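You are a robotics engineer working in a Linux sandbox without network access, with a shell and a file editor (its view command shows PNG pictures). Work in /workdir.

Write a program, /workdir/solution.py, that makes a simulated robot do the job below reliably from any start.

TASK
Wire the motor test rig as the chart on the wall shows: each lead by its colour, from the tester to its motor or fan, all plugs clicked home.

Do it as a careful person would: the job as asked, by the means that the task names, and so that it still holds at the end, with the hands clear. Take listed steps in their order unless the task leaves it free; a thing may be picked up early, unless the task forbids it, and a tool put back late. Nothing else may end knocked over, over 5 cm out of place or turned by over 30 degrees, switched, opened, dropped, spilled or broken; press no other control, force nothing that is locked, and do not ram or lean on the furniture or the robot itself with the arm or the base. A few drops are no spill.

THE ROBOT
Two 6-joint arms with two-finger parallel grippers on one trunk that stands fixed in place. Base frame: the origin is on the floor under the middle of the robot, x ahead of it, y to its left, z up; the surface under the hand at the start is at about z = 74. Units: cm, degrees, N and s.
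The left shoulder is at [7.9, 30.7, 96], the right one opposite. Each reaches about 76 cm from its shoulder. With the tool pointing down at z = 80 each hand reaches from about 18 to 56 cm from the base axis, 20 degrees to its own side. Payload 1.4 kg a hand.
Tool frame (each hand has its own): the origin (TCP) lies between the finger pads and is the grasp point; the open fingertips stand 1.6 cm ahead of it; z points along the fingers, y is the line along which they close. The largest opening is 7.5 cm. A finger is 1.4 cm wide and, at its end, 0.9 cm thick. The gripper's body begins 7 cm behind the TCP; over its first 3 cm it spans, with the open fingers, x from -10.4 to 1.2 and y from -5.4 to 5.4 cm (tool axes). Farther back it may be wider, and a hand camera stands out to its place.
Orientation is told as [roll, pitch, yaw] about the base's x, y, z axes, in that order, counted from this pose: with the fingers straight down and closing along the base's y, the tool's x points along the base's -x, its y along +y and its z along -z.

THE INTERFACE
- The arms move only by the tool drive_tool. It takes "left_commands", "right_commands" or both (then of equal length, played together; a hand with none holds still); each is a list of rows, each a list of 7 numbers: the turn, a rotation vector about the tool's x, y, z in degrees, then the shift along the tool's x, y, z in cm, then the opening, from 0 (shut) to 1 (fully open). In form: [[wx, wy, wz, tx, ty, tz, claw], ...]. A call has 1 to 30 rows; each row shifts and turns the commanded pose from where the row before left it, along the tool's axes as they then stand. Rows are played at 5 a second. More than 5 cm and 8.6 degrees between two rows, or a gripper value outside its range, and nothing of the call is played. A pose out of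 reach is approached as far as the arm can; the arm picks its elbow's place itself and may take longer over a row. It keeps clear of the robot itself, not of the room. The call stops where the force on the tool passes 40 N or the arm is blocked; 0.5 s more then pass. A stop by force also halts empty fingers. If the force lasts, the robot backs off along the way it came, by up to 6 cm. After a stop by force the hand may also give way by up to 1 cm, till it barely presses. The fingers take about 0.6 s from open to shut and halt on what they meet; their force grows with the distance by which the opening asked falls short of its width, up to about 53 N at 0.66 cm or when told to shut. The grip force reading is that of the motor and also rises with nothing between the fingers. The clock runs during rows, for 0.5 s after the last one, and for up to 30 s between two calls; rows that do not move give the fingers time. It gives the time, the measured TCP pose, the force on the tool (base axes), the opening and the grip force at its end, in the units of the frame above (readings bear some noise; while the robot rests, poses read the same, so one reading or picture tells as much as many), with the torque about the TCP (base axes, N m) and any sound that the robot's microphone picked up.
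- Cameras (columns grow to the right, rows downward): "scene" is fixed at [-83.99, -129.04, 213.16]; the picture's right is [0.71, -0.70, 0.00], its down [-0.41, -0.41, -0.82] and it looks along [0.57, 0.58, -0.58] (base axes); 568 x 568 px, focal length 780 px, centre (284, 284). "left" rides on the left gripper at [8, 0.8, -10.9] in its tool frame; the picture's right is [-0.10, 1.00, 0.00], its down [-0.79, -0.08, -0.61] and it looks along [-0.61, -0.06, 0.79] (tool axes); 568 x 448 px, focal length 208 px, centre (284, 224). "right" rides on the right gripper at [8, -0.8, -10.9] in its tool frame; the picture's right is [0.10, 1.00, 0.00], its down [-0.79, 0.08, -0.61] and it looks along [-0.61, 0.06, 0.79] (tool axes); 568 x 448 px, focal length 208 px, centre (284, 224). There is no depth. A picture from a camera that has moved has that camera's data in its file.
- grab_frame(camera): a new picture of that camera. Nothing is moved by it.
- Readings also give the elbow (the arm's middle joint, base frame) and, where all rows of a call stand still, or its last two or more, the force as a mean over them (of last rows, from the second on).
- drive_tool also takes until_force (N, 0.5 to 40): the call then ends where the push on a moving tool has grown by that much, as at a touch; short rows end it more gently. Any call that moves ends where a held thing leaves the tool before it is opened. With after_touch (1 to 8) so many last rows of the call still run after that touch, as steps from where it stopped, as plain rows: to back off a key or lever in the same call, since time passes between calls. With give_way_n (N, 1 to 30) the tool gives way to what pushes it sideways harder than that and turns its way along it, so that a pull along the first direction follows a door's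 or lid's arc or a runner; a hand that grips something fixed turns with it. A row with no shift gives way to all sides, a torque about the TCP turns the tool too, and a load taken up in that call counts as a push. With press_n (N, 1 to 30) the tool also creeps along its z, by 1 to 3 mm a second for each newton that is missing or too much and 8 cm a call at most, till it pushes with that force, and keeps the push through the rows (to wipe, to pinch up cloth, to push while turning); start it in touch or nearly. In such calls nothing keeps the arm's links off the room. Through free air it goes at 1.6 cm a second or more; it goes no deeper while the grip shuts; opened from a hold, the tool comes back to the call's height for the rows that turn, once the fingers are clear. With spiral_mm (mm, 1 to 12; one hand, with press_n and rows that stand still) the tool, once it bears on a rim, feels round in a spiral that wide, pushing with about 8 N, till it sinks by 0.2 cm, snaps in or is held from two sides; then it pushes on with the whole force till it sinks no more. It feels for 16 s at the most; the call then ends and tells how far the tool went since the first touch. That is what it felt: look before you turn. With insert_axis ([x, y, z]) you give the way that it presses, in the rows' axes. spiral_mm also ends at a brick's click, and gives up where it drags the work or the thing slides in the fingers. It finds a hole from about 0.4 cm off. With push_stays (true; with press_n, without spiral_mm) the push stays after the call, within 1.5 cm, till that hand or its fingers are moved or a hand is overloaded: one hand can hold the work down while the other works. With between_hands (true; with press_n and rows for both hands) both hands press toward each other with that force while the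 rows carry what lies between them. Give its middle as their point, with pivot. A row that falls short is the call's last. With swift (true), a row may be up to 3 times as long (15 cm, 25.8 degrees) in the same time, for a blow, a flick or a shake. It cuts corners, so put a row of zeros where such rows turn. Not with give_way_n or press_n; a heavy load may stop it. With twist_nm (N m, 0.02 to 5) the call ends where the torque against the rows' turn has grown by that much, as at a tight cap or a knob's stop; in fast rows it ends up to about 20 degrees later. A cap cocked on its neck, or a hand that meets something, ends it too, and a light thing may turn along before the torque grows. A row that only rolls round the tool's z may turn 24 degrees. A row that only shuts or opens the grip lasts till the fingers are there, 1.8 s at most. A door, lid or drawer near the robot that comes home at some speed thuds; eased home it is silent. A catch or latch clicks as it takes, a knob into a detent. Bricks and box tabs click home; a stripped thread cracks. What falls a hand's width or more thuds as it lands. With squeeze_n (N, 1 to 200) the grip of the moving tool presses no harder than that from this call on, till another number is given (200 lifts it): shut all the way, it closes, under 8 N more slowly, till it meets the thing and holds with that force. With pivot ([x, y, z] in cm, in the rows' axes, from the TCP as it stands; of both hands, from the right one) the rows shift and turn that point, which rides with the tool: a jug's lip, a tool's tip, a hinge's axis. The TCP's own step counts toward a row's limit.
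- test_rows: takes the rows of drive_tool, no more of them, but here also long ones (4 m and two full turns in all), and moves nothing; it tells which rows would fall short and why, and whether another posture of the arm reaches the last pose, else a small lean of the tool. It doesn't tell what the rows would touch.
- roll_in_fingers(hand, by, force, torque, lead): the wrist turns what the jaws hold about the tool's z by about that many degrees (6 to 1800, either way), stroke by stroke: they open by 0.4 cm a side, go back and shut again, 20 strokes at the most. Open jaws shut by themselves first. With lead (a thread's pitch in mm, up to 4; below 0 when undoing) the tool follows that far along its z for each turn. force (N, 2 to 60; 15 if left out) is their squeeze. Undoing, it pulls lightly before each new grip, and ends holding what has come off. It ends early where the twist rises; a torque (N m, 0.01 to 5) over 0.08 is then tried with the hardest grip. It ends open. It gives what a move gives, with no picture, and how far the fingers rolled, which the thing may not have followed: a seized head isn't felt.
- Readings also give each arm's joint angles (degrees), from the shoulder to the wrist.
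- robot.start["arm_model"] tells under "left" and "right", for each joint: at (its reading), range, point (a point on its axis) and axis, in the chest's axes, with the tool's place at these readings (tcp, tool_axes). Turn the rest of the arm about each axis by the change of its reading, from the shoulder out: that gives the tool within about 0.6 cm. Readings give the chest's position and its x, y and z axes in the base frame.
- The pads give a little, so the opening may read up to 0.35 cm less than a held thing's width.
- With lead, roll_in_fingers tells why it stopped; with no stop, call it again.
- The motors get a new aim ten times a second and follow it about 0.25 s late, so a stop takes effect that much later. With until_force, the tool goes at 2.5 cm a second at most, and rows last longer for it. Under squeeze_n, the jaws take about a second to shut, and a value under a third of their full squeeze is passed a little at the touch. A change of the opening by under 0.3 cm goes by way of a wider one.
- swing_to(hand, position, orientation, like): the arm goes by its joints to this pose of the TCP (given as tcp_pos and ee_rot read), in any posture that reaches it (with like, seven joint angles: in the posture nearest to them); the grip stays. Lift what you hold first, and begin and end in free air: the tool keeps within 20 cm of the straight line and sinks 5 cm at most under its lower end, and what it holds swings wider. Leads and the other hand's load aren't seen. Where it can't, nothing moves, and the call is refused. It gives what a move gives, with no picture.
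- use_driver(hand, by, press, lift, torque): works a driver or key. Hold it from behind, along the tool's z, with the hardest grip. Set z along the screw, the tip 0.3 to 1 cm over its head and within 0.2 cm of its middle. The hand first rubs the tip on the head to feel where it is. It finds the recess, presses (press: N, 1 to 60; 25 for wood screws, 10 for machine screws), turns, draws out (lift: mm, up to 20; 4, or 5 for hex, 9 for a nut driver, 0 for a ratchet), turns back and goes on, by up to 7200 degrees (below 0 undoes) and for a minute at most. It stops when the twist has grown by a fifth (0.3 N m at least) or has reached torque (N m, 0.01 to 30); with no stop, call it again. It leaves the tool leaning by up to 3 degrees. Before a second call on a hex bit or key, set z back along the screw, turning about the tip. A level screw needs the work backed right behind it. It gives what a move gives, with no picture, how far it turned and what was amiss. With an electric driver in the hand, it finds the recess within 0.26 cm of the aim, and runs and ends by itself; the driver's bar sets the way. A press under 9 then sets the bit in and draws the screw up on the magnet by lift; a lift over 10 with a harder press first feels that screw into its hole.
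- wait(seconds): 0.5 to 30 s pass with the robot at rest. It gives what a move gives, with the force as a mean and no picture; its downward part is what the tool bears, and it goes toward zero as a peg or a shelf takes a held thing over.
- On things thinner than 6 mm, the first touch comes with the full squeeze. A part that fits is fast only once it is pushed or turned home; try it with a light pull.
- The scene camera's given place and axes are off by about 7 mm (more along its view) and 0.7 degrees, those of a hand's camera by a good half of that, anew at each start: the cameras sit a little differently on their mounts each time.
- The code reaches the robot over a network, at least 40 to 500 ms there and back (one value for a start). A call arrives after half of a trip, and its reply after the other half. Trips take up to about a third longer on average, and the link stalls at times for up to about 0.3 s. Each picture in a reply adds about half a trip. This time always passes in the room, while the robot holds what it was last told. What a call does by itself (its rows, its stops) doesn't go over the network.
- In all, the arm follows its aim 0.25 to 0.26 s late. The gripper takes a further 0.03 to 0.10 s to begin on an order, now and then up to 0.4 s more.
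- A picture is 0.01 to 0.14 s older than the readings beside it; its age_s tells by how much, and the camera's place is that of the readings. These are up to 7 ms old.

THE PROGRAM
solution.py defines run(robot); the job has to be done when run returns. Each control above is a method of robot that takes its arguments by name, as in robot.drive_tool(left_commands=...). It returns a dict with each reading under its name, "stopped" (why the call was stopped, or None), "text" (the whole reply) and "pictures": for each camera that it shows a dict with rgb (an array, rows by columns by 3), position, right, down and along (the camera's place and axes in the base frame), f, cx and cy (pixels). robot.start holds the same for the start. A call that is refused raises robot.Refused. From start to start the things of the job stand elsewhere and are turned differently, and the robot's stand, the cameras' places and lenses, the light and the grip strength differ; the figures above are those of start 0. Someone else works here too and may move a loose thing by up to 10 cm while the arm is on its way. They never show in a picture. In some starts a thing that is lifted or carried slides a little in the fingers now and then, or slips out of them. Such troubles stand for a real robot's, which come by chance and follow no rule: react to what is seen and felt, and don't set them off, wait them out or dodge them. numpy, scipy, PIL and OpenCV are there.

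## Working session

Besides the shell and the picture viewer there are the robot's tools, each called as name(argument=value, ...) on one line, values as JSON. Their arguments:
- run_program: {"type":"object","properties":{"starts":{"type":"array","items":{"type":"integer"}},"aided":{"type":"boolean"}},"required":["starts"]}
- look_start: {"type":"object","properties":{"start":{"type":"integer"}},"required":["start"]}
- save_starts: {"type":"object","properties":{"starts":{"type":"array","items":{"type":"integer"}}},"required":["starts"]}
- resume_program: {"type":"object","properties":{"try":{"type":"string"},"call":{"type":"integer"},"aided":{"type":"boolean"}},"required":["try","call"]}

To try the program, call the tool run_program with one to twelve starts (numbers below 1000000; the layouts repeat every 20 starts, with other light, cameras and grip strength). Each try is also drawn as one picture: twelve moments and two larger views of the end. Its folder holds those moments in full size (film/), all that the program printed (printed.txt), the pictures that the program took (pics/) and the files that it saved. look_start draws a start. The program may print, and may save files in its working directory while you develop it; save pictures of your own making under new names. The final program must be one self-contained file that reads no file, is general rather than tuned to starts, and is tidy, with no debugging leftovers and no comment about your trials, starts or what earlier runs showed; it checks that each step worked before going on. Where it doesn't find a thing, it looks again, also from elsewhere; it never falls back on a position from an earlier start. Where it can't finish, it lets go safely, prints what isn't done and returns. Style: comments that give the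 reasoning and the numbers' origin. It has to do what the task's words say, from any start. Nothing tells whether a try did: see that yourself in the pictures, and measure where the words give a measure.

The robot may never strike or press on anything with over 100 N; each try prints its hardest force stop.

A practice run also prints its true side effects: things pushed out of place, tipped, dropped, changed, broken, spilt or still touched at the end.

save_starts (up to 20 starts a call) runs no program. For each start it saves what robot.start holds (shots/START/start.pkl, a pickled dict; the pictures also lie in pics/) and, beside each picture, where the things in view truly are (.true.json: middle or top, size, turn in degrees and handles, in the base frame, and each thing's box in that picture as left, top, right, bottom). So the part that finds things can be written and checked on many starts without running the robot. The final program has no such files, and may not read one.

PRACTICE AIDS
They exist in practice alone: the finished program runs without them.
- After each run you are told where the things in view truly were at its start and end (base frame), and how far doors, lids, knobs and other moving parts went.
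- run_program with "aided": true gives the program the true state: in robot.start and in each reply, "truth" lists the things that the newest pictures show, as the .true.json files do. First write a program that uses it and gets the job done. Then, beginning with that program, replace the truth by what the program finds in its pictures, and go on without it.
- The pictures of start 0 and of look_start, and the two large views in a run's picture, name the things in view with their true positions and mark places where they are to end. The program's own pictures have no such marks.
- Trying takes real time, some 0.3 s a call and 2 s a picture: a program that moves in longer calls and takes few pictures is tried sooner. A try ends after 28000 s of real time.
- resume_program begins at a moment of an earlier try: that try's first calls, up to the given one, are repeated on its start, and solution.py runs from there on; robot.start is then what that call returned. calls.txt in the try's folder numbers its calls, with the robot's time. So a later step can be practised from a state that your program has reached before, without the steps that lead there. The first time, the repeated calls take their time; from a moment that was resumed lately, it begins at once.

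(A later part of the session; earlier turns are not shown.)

View /workdir/view/a.png

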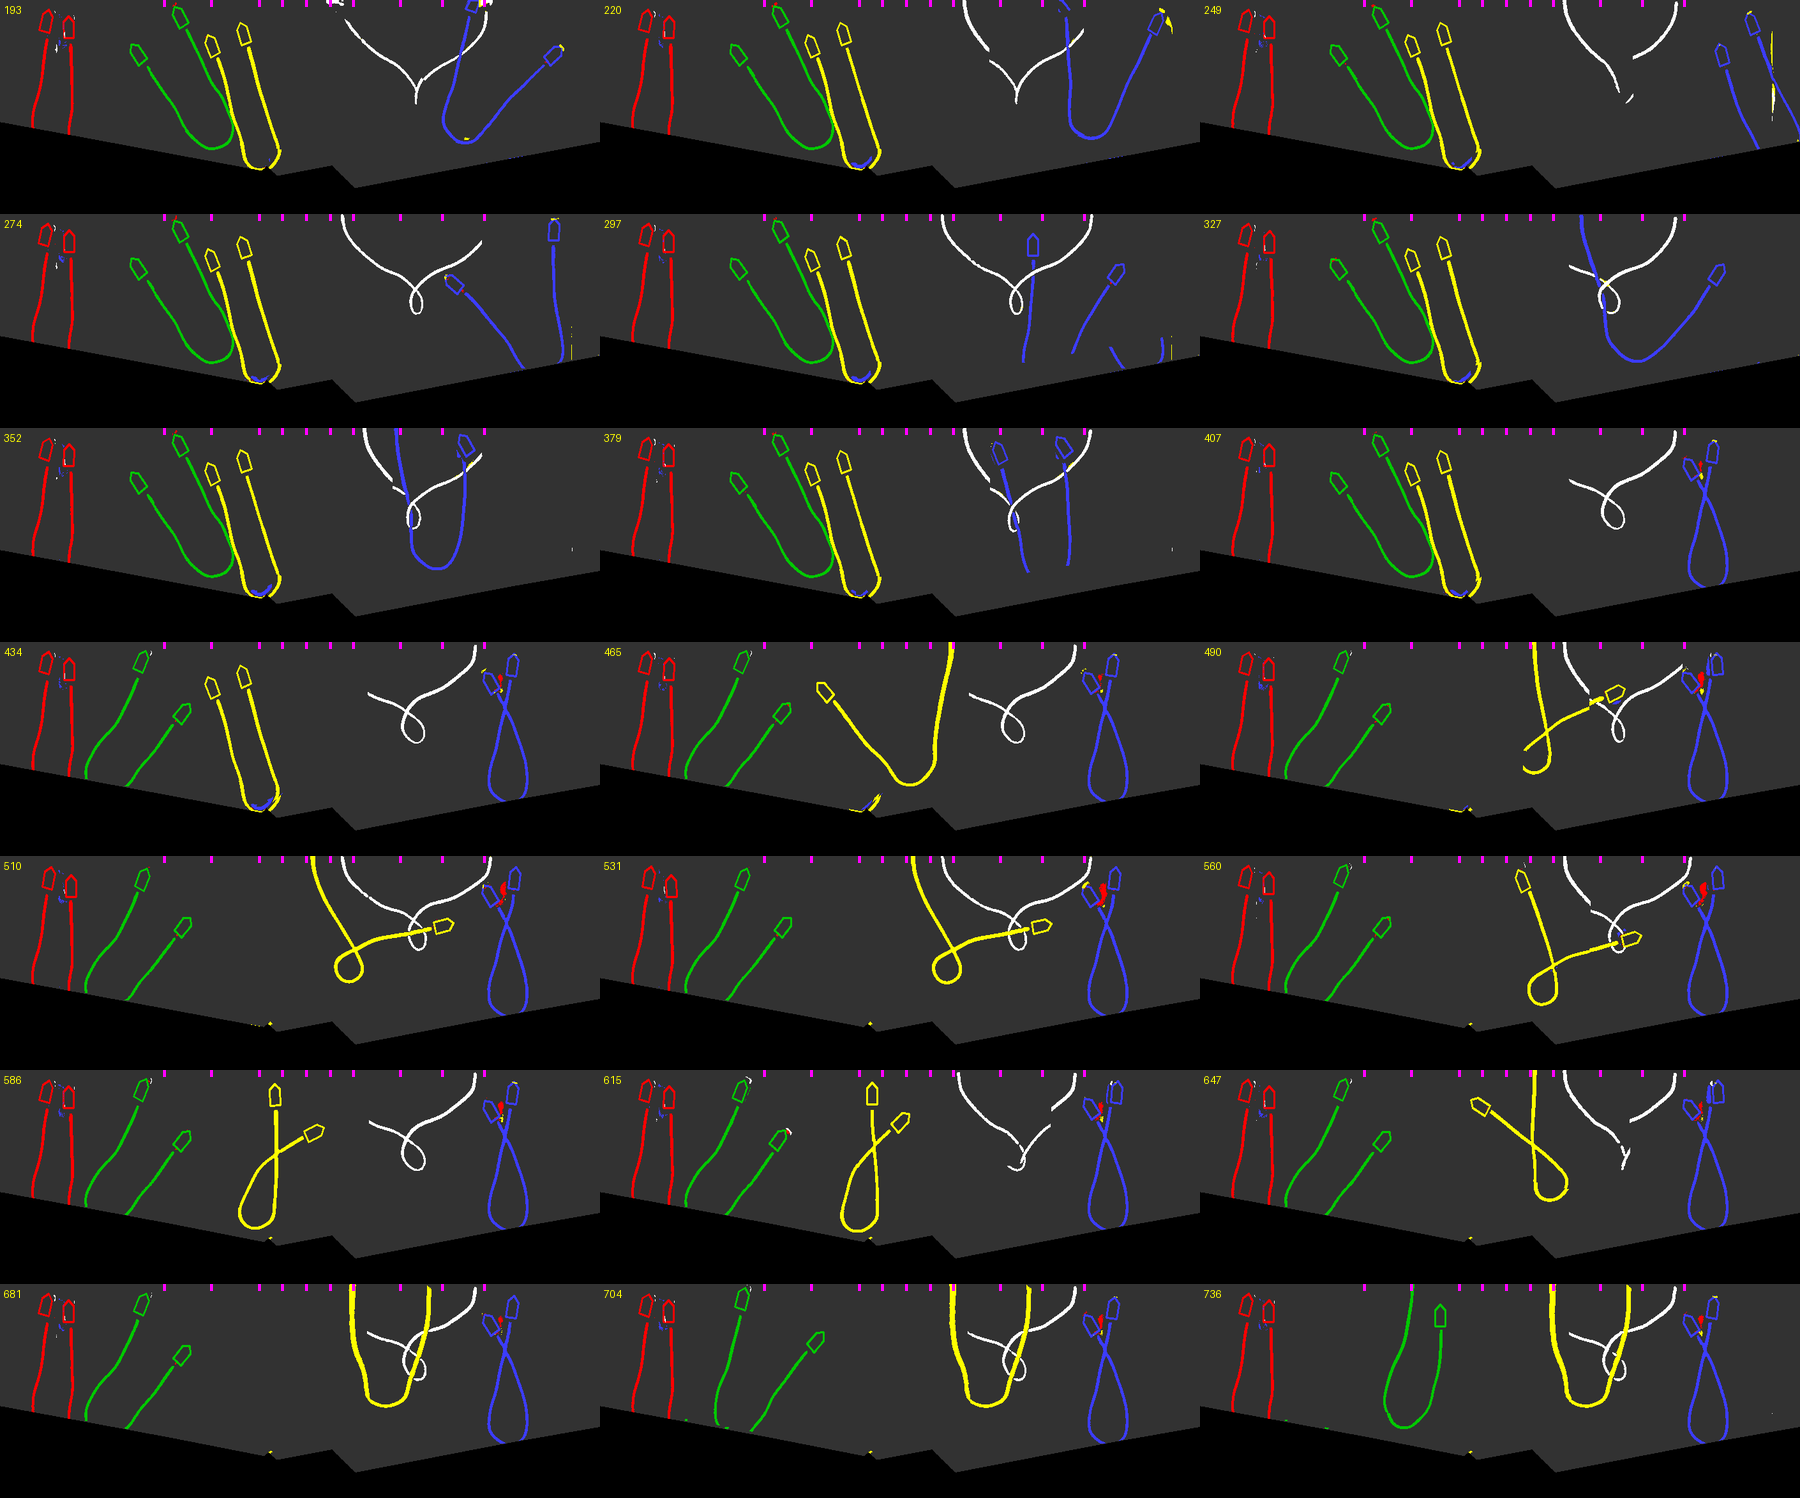

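```bash
cd /workdir && ls && wc -l src/*.py && cat mk.sh && sed -n 1,420p src/c_job.py
```

```text
ba0.py
ba1.py
ba2.py
ba3.py
c1.py
c10.py
c11.py
c12.py
c2.py
c3.py
c4.py
c4b.py
c5.py
c6.py
c7.py
c8.py
c9.py
cal1.pkl
cases.pkl
cx.py
det.py
drops.py
ds.py
dv.py
e1.py
e2.py
e3.py
e4.py
ed1.py
ed2.py
ed3.py
ed4.py
ed5.py
ed6.py
ed7.py
ed8.py
ed9.py
edg.py
eq.py
exp1.py
exp2.py
exp3.py
exp4.py
exp5.py
exp6.py
exp7.py
f.sh
final_v1.py
force.py
force2.py
fp.py
h1.py
hl.pkl
hl.py
hs.py
ih.py
inhand.pkl
ins.py
k1.py
k2.py
k3.py
l2.sh
ld.py
lf.sh
lib0.py
m1.py
m2.py
m3.py
mk.sh
mo.py
mont.py
montage.py
mp.py
oc.py
p1.py
p2.py
picks.pkl
pics
pk.py
pk2.py
pl.py
pl2.py
plugs4.pkl
pr.py
pr2.py
prof.out
prof.py
ps.py
px.py
r1.py
reg4.pkl
resume.py
rigm.py
rp.py
runs
shots
si.py
so.pkl
so.py
so2.py
solution.py
src
src_v1
src_v2
src_v3
src_v4
src_v5
src_v6
src_v7
src_v8
st.py
st2.py
st3.py
start0
sub.py
sv.py
t1.py
t2.py
t3.py
t4.py
top.py
top2.py
true4.pkl
tw.py
tw1.txt
tw2.txt
view
w1.py
z1.py
   809 src/a_vision.py
   333 src/b_arm.py
   937 src/c_job.py
   113 src/dev.py
  2192 total
#!/bin/bash
cd /workdir
if [ "$1" = final ]; then cat src/a_vision.py src/b_arm.py src/c_job.py > solution.py; else cat src/a_vision.py src/b_arm.py src/c_job.py src/dev.py $1 > solution.py; fi
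python3 -m pyflakes solution.py 2>/dev/null; python3 -c "import solution"


# --------------------------------------------------------------------------
# How the hand holds a plug
# --------------------------------------------------------------------------

# The corners (tool x, z) with which a finger touches things: its straight back edge, its tip,
# then the steps of its sloping edge. The first step stands 3.3 cm out.
FINGER_CORNERS = np.array([(0.55, 0, -3.0), (0.45, 0, 1.68), (-0.8, 0, 1.55), (-3.3, 0, 0.55), (-5.2, 0, -1.6),
                           (-7.1, 0, -3.7)])
FINGER_EDGE = np.vstack([np.linspace(a, b, 15) for a, b in zip(FINGER_CORNERS, FINGER_CORNERS[1:4])])
# So a plug only gets home if it is held at its rear by fingers that lean toward the socket.
# At 50 degrees that step is 2.55 cm ahead of the TCP and stays 0.4 cm behind the body's
# front; a few degrees more would bring the camera down onto the leads on the mat.
PLUGGING_LEAN, PLUGGING_BACK = 50.0, 1.85
LEANS = (40, 20, 0, -10, -18)  # for taking a plug from above; leaning back, the hand gets closer to the rig
LOW, HIGH = 0.2, 0.5   # fingertips over the mat: on a clear mat, and clearing a cable
READY = 2.7            # opening round a plug; it fits between the tester's plugs, 3.7 cm apart
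HOVER = 6.0            # over the grasp: the fingertips clear plugs that are in their sockets
TOUCH = 22             # N that end a way down; well beyond the 15 N that the joints' friction may show


def hold(lean, back, gap):
    """The tool's pose in the frame of a lying plug: leaning toward its nose, the TCP `back`
    behind its middle and the fingers' lowest point `gap` over its underside."""
    T = pose((-back, 0, 0), pitch=-lean) @ DOWN
    return shifted(T, (0, 0, gap - BODY[2] / 2 - apply(T, FINGER_CORNERS)[:, 2].min()))


def closed_on(opening, width):
    """Whether the shut fingers have a thing of this width between them. The pads give, so the
    opening reads up to a third of a centimetre less."""
    return -0.33 < opening - width < 0.05


def hand_points():
    """Points on the outside of the ready hand, with its camera, in the tool frame. The fifth joint's
    motor stands 9 cm out from the roll axis (x = -4.4), in a direction that changes with the roll."""
    fingers = [corner + (0, y, 0) for corner in FINGER_CORNERS for y in np.linspace(-1, 1, 3) * (2.5 - corner[2] / 4)]
    palm = itertools.product(np.linspace(-10.4, 1.2, 4), np.linspace(-5.4, 5.4, 4), (-7, -10))
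    camera = itertools.product((6.8, 9.2), (-2, 2), (-9.7, -12.1))
    wrist = [apply(pose((-4.4, 0, -13.6), yaw=roll), (-9, 0, 0)) for roll in range(-60, 61, 20)]
    return np.array([*fingers, *palm, *camera, *wrist])


HAND_POINTS = hand_points()


def meets_rig(tool, filled):
    """Whether the hand would touch the rig (its board reaches from y = -32.5 to 27, the
    motors' pulleys to z = 6.5, the fan to 8.8) or a plug in its socket; with 4 mm to spare."""
    x, y, z = apply(tool, HAND_POINTS).T
    top = np.where(abs(y - SOCKETS["load", "FAN"][0]) < 3.5, 8.8, np.where((x > 1) & (abs(y) > 10.5), 6.5, RIG_TOP))
    hit = (x > -0.4) & (y > -33) & (y < 27.5) & (z < top + 0.4)
    for socket in filled:
        hit |= (x > -BODY[0] - BOOT - 0.4) & (abs(y - SOCKETS[socket][0]) < 1.2) & (z < 1)
    return hit.any()


def grid(T, xs, ys, zs):
    """Points 2 mm apart, half a cable's thickness, in a box about the pose T."""
    return apply(T, np.stack(np.meshgrid(*(np.arange(low, high + 0.01, 0.2) for low, high in (xs, ys, zs))),
                             -1).reshape(-1, 3))


def at_socket(socket, gap, height=0.0):
    """A plug's pose with its tip `gap` before a socket."""
    return pose((-TIP - gap, SOCKETS[socket][0], height))


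def lies_well(plug):
    """Whether a plug lies flat, or with its tail propped up no more than the hand can follow,
    and not facing the robot, where the wrist can't get behind it."""
    return abs(plug.T[2, 1]) < 0.4 and -CLEAR_DIP < dip(plug.T) < 28 and abs(heading(plug.T)) < 110


class Grasp(namedtuple("Grasp", "arm plug lean back turn")):
    """A way to take a lying plug; with `turn` = 180 the hand faces its tail."""

    @classmethod
    def for_plugging(cls, arm, plug):
        return cls(arm, plug, PLUGGING_LEAN, PLUGGING_BACK, 0)

    @classmethod
    def from_above(cls, arm, plug, lean, turn=0, ahead=0.0):
        """For moving a plug about: with the pads at the body's middle, or `ahead` of it."""
        pad = apply(hold(lean, 0, 0), (-0.15, 0, 1.15))[0]  # the middle of the part that grips
        return cls(arm, plug, lean, pad - ahead, turn)

    def tool(self, T, gap=HIGH):
        """For plugging, the hand follows a plug whose tail is propped up."""
        pitch = dip(T) if self.lean == PLUGGING_LEAN and dip(T) > CLEAR_DIP else 0
        return level(T) @ pose(pitch=pitch, yaw=self.turn) @ hold(self.lean, self.back, gap)

    def footprint(self, height, ys=(-2.2, -1.8, -1.4, -1.1, 1.1, 1.4, 1.8, 2.2)):
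        """Where the fingers come within `height` of the mat as they go down and close."""
        points = apply(self.tool(self.plug.T, LOW), np.vstack([FINGER_EDGE + (0, y, 0) for y in ys]))
        return points[points[:, 2] < points[:, 2].min() - LOW + height]

    def cable_beside(self, bench):
        return bench.taken(self.footprint(CABLE + 0.3)) > 0.03

    def hindrance(self, bench, raised):
        """A cost for what lies in the fingers' way: little for a cable on the mat, which they can
        clear; much for a plug, and for a cable that they would trap and carry off. The leads
        of the `raised` colours hang from sockets."""
        others = [colour for colour in COLOURS if colour != self.plug.colour]
        T, low = level(self.plug.T), self.footprint(BODY[2] + 0.1)
        beside = [apply(inv(level(plug.T)), low) for plug in bench.plugs if plug is not self.plug]
        return (0.3 * self.cable_beside(bench)
                + 6 * any(((abs(p[:, 0] - 0.1) < 1.8) & (abs(p[:, 1]) < 0.85)).any() for p in beside)
                + 4 * ramp(bench.taken(grid(T, (-0.8, 0.8), (-0.4, 0.4), (0, 0)), others), 0.05, 0.2)
                + 3 * ramp(bench.hanging(grid(T, (-1.5, 2.0), (-1.8, 1.8), (0.7, 2.7)), set(raised) & set(others)),
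                           0.01, 0.06))


# --------------------------------------------------------------------------
# The order of work
# --------------------------------------------------------------------------

LENGTH = 38  # of a lead; left to itself it lies in a U with both plugs side by side
SPAN = 32    # with its plugs farther apart than this it is taut
SLACK = 25   # up to here the springy cable doesn't drag the one plug after the other
APART = 7    # between the plugs of a lead that is laid aside: room for a finger, and for scatter
ACROSS = 15  # so far beyond the robot's middle each arm can take a plug
MAT_Y = (-41, 37)  # the mat's ends

# A lead as the plan sees it: the y range of its loose plugs and of its sockets, whether one end
# is in already, whether it has to be laid better first, how often it was hoisted, and a cost
# for starting with it now.
Lead = namedtuple("Lead", "lying lane begun awkward hoisted delay")


def gap_between(a, b):
    return max(a[0] - b[1], b[0] - a[1])


def passes(start, end, y):
    return (y - start) * (y - end) < 0


def changes_hands(start, end, middle):
    """Whether no one arm reaches both of these y."""
    return min(start, end) < middle - ACROSS and max(start, end) > middle + ACROSS


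def covered(lying, lane):
    """How surely (0 to 1) the loop of a lead plugged in at `lane` lies on or by these plugs;
    it bulges out by 1.5 to 4 cm beyond its sockets."""
    return min(max((4 - gap_between(lying, lane)) / 2.5, 0), 1)


def outline(plugs):
    """The area that a loose lead's U takes up behind its plugs; its bend is often out of sight."""
    along = sum(plug.T[:2, 0] for plug in plugs)
    along = along / (np.linalg.norm(along) + 1e-9)
    return cv2.convexHull(np.float32([plug.place[:2] - back * along + aside * along[::-1] * (1, -1)
                                      for plug in plugs for back in (0, LENGTH / 2) for aside in (-0.3, 0.3)]))


def plugging_cost(lead, here, others, looped, middle):
    """The trouble in plugging in a lead that lies at `here`, with loose plugs at `others` and
    finished leads at the lanes `looped`."""
    # The first plug goes to the nearer socket; the other shouldn't be dragged, least onto a loop.
    stretch, nearer = min((max(abs(y - here[0]), abs(y - here[1])) * (not lead.begun), y) for y in lead.lane)
    dragged = [nearer + SLACK * np.sign(here[0] - nearer)] * 2
    way = (min(here[0], lead.lane[0]), max(here[1], lead.lane[1]))
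    return (7 * sum(covered(there, lead.lane) for there in others)         # plugs that its loop buries
            + 0.15 * sum(gap_between(way, there) < 0 for there in others)  # leads that it passes over
            + 0.3 * max(0, stretch - SLACK)
            + 3 * (stretch > SLACK + 2) * max((covered(dragged, lane) for lane in looped), default=0)
            + sum(changes_hands(start, end, middle) for start, end in zip(here, lead.lane)))


def laying_cost(lead, here, y, others, looped, middle):
    """The same for laying it aside round `y`; infinite where there is no room or no arm gets there."""
    slot = (y - APART / 2, y + APART / 2)
    # High up an arm gets only half as far across.
    within_reach = (here[1] > middle - ACROSS and y > middle - ACROSS / 2
                    or here[0] < middle + ACROSS and y < middle + ACROSS / 2)
    if lead.begun or not within_reach or any(gap_between(slot, there) <= 3.5 for there in others):
        return np.inf
    return (1.5 + lead.hoisted + abs(y - sum(here) / 2) / 100
            + 0.15 * max(0, MAT_Y[0] - slot[0], slot[1] - MAT_Y[1])  # beyond the mat
            + 3 * max((covered(slot, lane) for lane in looped), default=0))


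def first_move(leads, done, caught, under, middle):
    """(colour, None) to plug a lead in, or (colour, y) to lay it aside there.

    A plugged lead lies over whatever is loose in front of its sockets, and such a plug can
    hardly be got out without pulling on it. So this searches for the cheapest way in which each
    lead finds its lane clear; taking a plug once more counts about 1. `done`: the lanes of
    finished leads. (a, b) is in `caught` if a, drawn along the mat, may take b with it, and in
    `under` if a lies beneath b. `middle`: the y before the robot's middle."""
    # A lead may be laid just clear of any lane, or farther out to the left, where the mat is free.
    lanes, room = [lead.lane for lead in leads.values()] + done, 5 + APART / 2
    edges = sorted({round(y) for lane in lanes for y in (lane[1] + room, lane[0] - room)})
    slots = [*edges, edges[-1] + APART - 1, edges[-1] + APART + 4]
    tick = itertools.count()
    queue, settled = [(0, 0, {colour: lead.lying for colour, lead in leads.items()}, None)], set()
    while True:
        cost, _, lying, first = heapq.heappop(queue)
        if not lying:
            return first
        if tuple(lying.items()) in settled:
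            continue
        settled.add(tuple(lying.items()))
        untouched = {colour for colour in lying if lying[colour] is leads[colour].lying}
        looped = done + [lead.lane for colour, lead in leads.items() if colour not in lying]
        for colour, here in lying.items():
            lead, rest = leads[colour], {other: there for other, there in lying.items() if other != colour}
            pairs = {(colour, other) for other in untouched if colour in untouched}
            moves = [(None, rest, plugging_cost(lead, here, rest.values(), looped, middle)
                      + 5 * bool(pairs & caught) + 5 * (lead.awkward and colour in untouched))]
            moves += [(y, {**lying, colour: (y - APART / 2, y + APART / 2)},
                       laying_cost(lead, here, y, rest.values(), looped, middle) + 1.2 * bool(pairs & under))
                      for y in [*slots, round(sum(here) / 2)]]
            for y, after, extra in moves:
                if extra < np.inf:
                    heapq.heappush(queue, (cost + extra + (0 if first else lead.delay), next(tick), after,
                                           first or (colour, y)))


# --------------------------------------------------------------------------
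# The job
# --------------------------------------------------------------------------

# Poses (x, y, z, lean) in the base frame for the left arm; the right arm's are their mirror images.
# With the hand leaning 35 degrees, the camera has both the rig and the wall in view; with it about
# upright, it sees the plugs from 28 cm, some 15 pixels long, and still the labels behind them.
PARKED = (27, 46, 100, 0)
FIRST_LOOKS = ((34, 2, 95, 35), (33, 10, 95, 35), (34, -5, 95, 35), (33, 18, 95, 35))
LOOKOUTS = ((32, 16, 91, 5), (35, 1, 90, 10), (32, 31, 91, 0), (40, 22, 90, 0), (40, 6, 90, 0), (28, 12, 94, -12),
            (28, 28, 94, -12))
# The robot's own frame reaches to x = 17 below z = 86.4, and the arm doesn't keep its camera off
# it by itself. The margins are for the joints' errors.
ROBOT_FRONT, ROBOT_TOP = 18.2, 87.5
# How a plug's tip is offered to a socket, try after try: so far aside, sliding down between these
# heights. The mouth leads it in from 2 mm off, and on the flat face it slides down by itself.
OFFERS = ((0, 0.25, 0.1), (0, 0.6, -0.45), (0.25, 0.45, -0.3), (-0.25, 0.45, -0.3))
HANG = MAT_Z + LENGTH + 5  # held this high, a lead hangs clear of the others
LANDS_X = -5.0             # where its lower plug is set down: near the rig, with room to swing
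ASKEW = 0.25               # a plug's rear off its place by more is turned 5 degrees or stands proud
STUCK = 2                  # setbacks in a row after which a lead is laid anew as a whole
PATIENCE = 20              # setbacks after which it is given up, enough to start over several times


class Job:
    """What is known of the rig and the leads, and the steps of the work. Costs of ways are in
    the plan's unit: about 1 for taking a plug once more."""

    def __init__(self, robot):
        self.estimate = Estimate()
        self.arms = [Arm(robot, side, self.estimate) for side in ("left", "right")]
        self.active = None
        self.chart = {}                                  # channel: colour
        self.filled = set()                              # sockets with their plug clicked home
        self.loose = {colour: [] for colour in COLOURS}  # plugs as last seen
        self.bench = None
        self.held = None                                 # (colour, pose in the tool frame)
        self.anchor = None                               # where the held lead's other end is
        self.setbacks = Counter()
        self.fumbles = Counter()                         # setbacks since the lead last got on
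        self.hoisted = Counter()
        self.tipped = Counter()                          # tries to tip a plug off its side
        self.pressed = Counter()                         # second pushes on plugs in their sockets
        self.failed = []                                 # grasps that didn't work
        self.layers = []                                 # leads laid down, each over those before
        self.shifted_from = []                           # places from which plugs were moved

    def sockets(self, colour):
        return [socket for socket in SOCKETS if self.chart[socket[1]] == colour]

    def open_sockets(self, colour):
        return [socket for socket in self.sockets(colour) if socket not in self.filled]

    def note(self, colour, setback):
        self.setbacks[colour] += setback
        self.fumbles[colour] += setback

    def other_end(self, plug):
        """Where the other end of this plug's lead is; the plug's own place if that isn't known."""
        ends = ([at_socket(socket, 0)[:3, 3] for socket in self.sockets(plug.colour) if socket in self.filled]
                + [other.place for other in self.loose[plug.colour] if other is not plug])
        return (ends or [plug.place])[0]

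    # ---- moving about and looking

    def rise(self, arm):
        """Straight up, till the hand is over the rig and the leads."""
        if arm.tool[2, 3] < RIG_TOP:
            arm.go(self.off_frame(shifted(arm.tool, (-0.5, 0, RIG_TOP + 2 - arm.tool[2, 3]))))

    def use(self, arm):
        """Makes this the working arm; the other waits at its side. On its first use the camera's
        mount is measured, with the fingers before another background if need be."""
        if arm is self.active:
            return
        other = self.arms[1 - arm.index]
        self.rise(other)
        other.station(PARKED)
        self.active = arm
        for place in ((32, 14, 96, 10), (30, 28, 92, 0), (34, 4, 90, 0)):
            if not arm.calibrated:
                arm.claw = 1.0
                arm.station(place)
                arm.calibrate()

    def begin(self):
        """Finds the rig and reads the chart."""
        # The labels only match from a guess that is right to a few cm and degrees, so several are tried.
        guesses = [(dx, 0, 0, yaw) for yaw in (0, -8, 8) for dx in (0, -4, 4)]
        found = False
        for arm, place in itertools.product(self.arms[::-1], FIRST_LOOKS):
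            self.use(arm)
            arm.station(place)
            view = arm.look(starts=guesses[:1] if found else guesses)
            found |= view.located
            self.chart = (read_chart(view) if view.located else None) or {}
            if self.chart:
                return
        raise Setback("the chart couldn't be read" if found else "the rig wasn't found")

    def survey(self, colours, most):
        """Looks from up to `most` places, till all loose plugs of these leads are seen from near."""
        expected = {colour: [plug.place for plug in self.loose[colour]] for colour in colours}
        lookouts, views = list(itertools.product(self.arms, LOOKOUTS)), []
        self.loose.update({colour: [] for colour in colours})

        def wanted(colour):  # from over 17 cm aside, a plug is too small to tell how it lies
            good = [plug for plug in self.loose[colour]
                    if plug.score > 0.2 and min(abs(view.eye[1] - plug.place[1]) for view in views) < 17]
            return len(good) < len(self.open_sockets(colour))

        def effort(lookout):  # best near where the wanted plugs were, and away from the views so far
            arm, place = lookout
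            y = apply(inv(self.estimate.rig), (place[0], place[1] * arm.outward, 0))[1]
            off = [abs(y - last[1]) for colour in filter(wanted, colours)
                   for last in [plug.place for plug in self.loose[colour]] or expected[colour]]
            again = sum(max(0, 14 - abs(view.eye[1] - y)) for view in views)
            return 2.5 * LOOKOUTS.index(place) + np.mean(off or [0]) + again + 6 * (arm is not self.active)

        while len(views) < most and any(map(wanted, colours)):
            arm, place = min(lookouts, key=effort)
            lookouts.remove((arm, place))
            self.use(arm)
            self.rise(arm)
            arm.claw = 1.0
            arm.station(place)
            views.append(arm.look(self.filled))
            for colour in filter(wanted, colours):
                # Two views place the same plug up to 2.5 cm apart; only one view can show two that touch.
                old, new = self.loose[colour], [plug for plug in self.find(views[-1], colour) if plug.score > 0.1]
                choices = (plugs[:len(self.open_sockets(colour))] for plugs in (distinct(old + new, 2.5), old, new))
                self.loose[colour] = max(choices, key=lambda plugs: sum(map(score, plugs)))
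        self.bench = Bench(views, sum(self.loose.values(), []), self.bench)

    def find(self, view, colour, near=None):
        """The loose plugs of a lead in a view; one that is in its socket isn't taken for them."""
        seated = [at_socket(socket, -NOSE[0]) for socket in self.filled]
        return [plug for plug in find_plugs(view, colour, len(self.open_sockets(colour)), near)
                if not any(PLUG_ROOM.hides(apply(inv(T), [plug.place]), apply(inv(T), view.eye))[0] for T in seated)]

    # ---- choosing

    def blocked(self, tool):
        """Whether the hand would touch the rig or the robot's own frame."""
        hand = apply(tool, HAND_POINTS)
        low = hand[hand[:, 2] + self.estimate.rig[2, 3] < ROBOT_TOP]
        return meets_rig(tool, self.filled) or (self.estimate.ahead(low) < ROBOT_FRONT).any()

    def off_frame(self, tool):
        """This pose, moved ahead so that the hand passes the robot's frame at any height, but not
        so far that a plug in it would touch the rig."""
        overlap = ROBOT_FRONT - self.estimate.ahead(apply(tool, HAND_POINTS)).min()
        return shifted(tool, (max(0, min(overlap, -5.5 - tool[0, 3])), 0, 0))

    def pluggable(self, plug):
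        return lies_well(plug) and not self.blocked(Grasp.for_plugging(None, plug).tool(plug.T))

    @property
    def middle(self):
        """The y at which the robot's middle meets the row of loose plugs."""
        return apply(inv(self.estimate.rig), (self.estimate.x[0] - 8, 0, 0))[1]

    def plan(self):
        """The next lead and where it is to go, or None if there is nothing left to try."""
        leads, done, outlines = {}, [], {}
        for colour in COLOURS:
            plugs, lane = self.loose[colour], sorted(SOCKETS[socket][0] for socket in self.sockets(colour))
            if not self.open_sockets(colour) or self.setbacks[colour] >= PATIENCE:
                done.append(lane)
                continue
            ys = [plug.place[1] for plug in plugs] or [T[1, 3] for T in self.bench.cable(colour)] or lane
            # Turning a plug far toward the rig twists the cable, which then rolls the other plug over.
            tidy = sum(lies_well(plug) and abs(heading(plug.T)) < 60 for plug in plugs) == 2
            begun = len(self.open_sockets(colour)) == 1
            awkward = not begun and (not tidy or self.fumbles[colour] >= STUCK)
            # First comes a lead that is begun, then one that sprawls where others are to lie;
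            # unless it has failed often.
            delay = (0 if begun else 2 if awkward else 4) + 0.6 * max(0, self.setbacks[colour] - 4)
            leads[colour] = Lead((min(ys), max(ys)), lane, begun, awkward, self.hoisted[colour], delay)
            if plugs and not begun:
                outlines[colour] = outline(plugs)
        # Leads that cross from the outset may be woven; one that was hoisted lies on top.
        layer, stacked = Counter({colour: k + 1 for k, colour in enumerate(self.layers)}), self.bench.stacked()
        crossing = {(a, b) for a, b in itertools.permutations(outlines, 2)
                    if cv2.intersectConvexConvex(outlines[a], outlines[b])[0] > 1}
        under = {(a, b) for a, b in crossing if layer[a] < layer[b] or (b, a) in stacked}
        caught = under | {(a, b) for a, b in crossing if layer[a] == layer[b]}
        move = first_move(leads, done, caught, under, self.middle)
        if move and all(a != move[0] for a, _ in caught):  # beneath none, it stays on top wherever it goes
            self.layers.append(move[0])
        return move

    def grasp_cost(self, grasp):
        """Grows with the arm's effort, with what is in the way, and with failures at that spot."""
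        tool = grasp.tool(grasp.plug.T)
        if self.blocked(tool):
```

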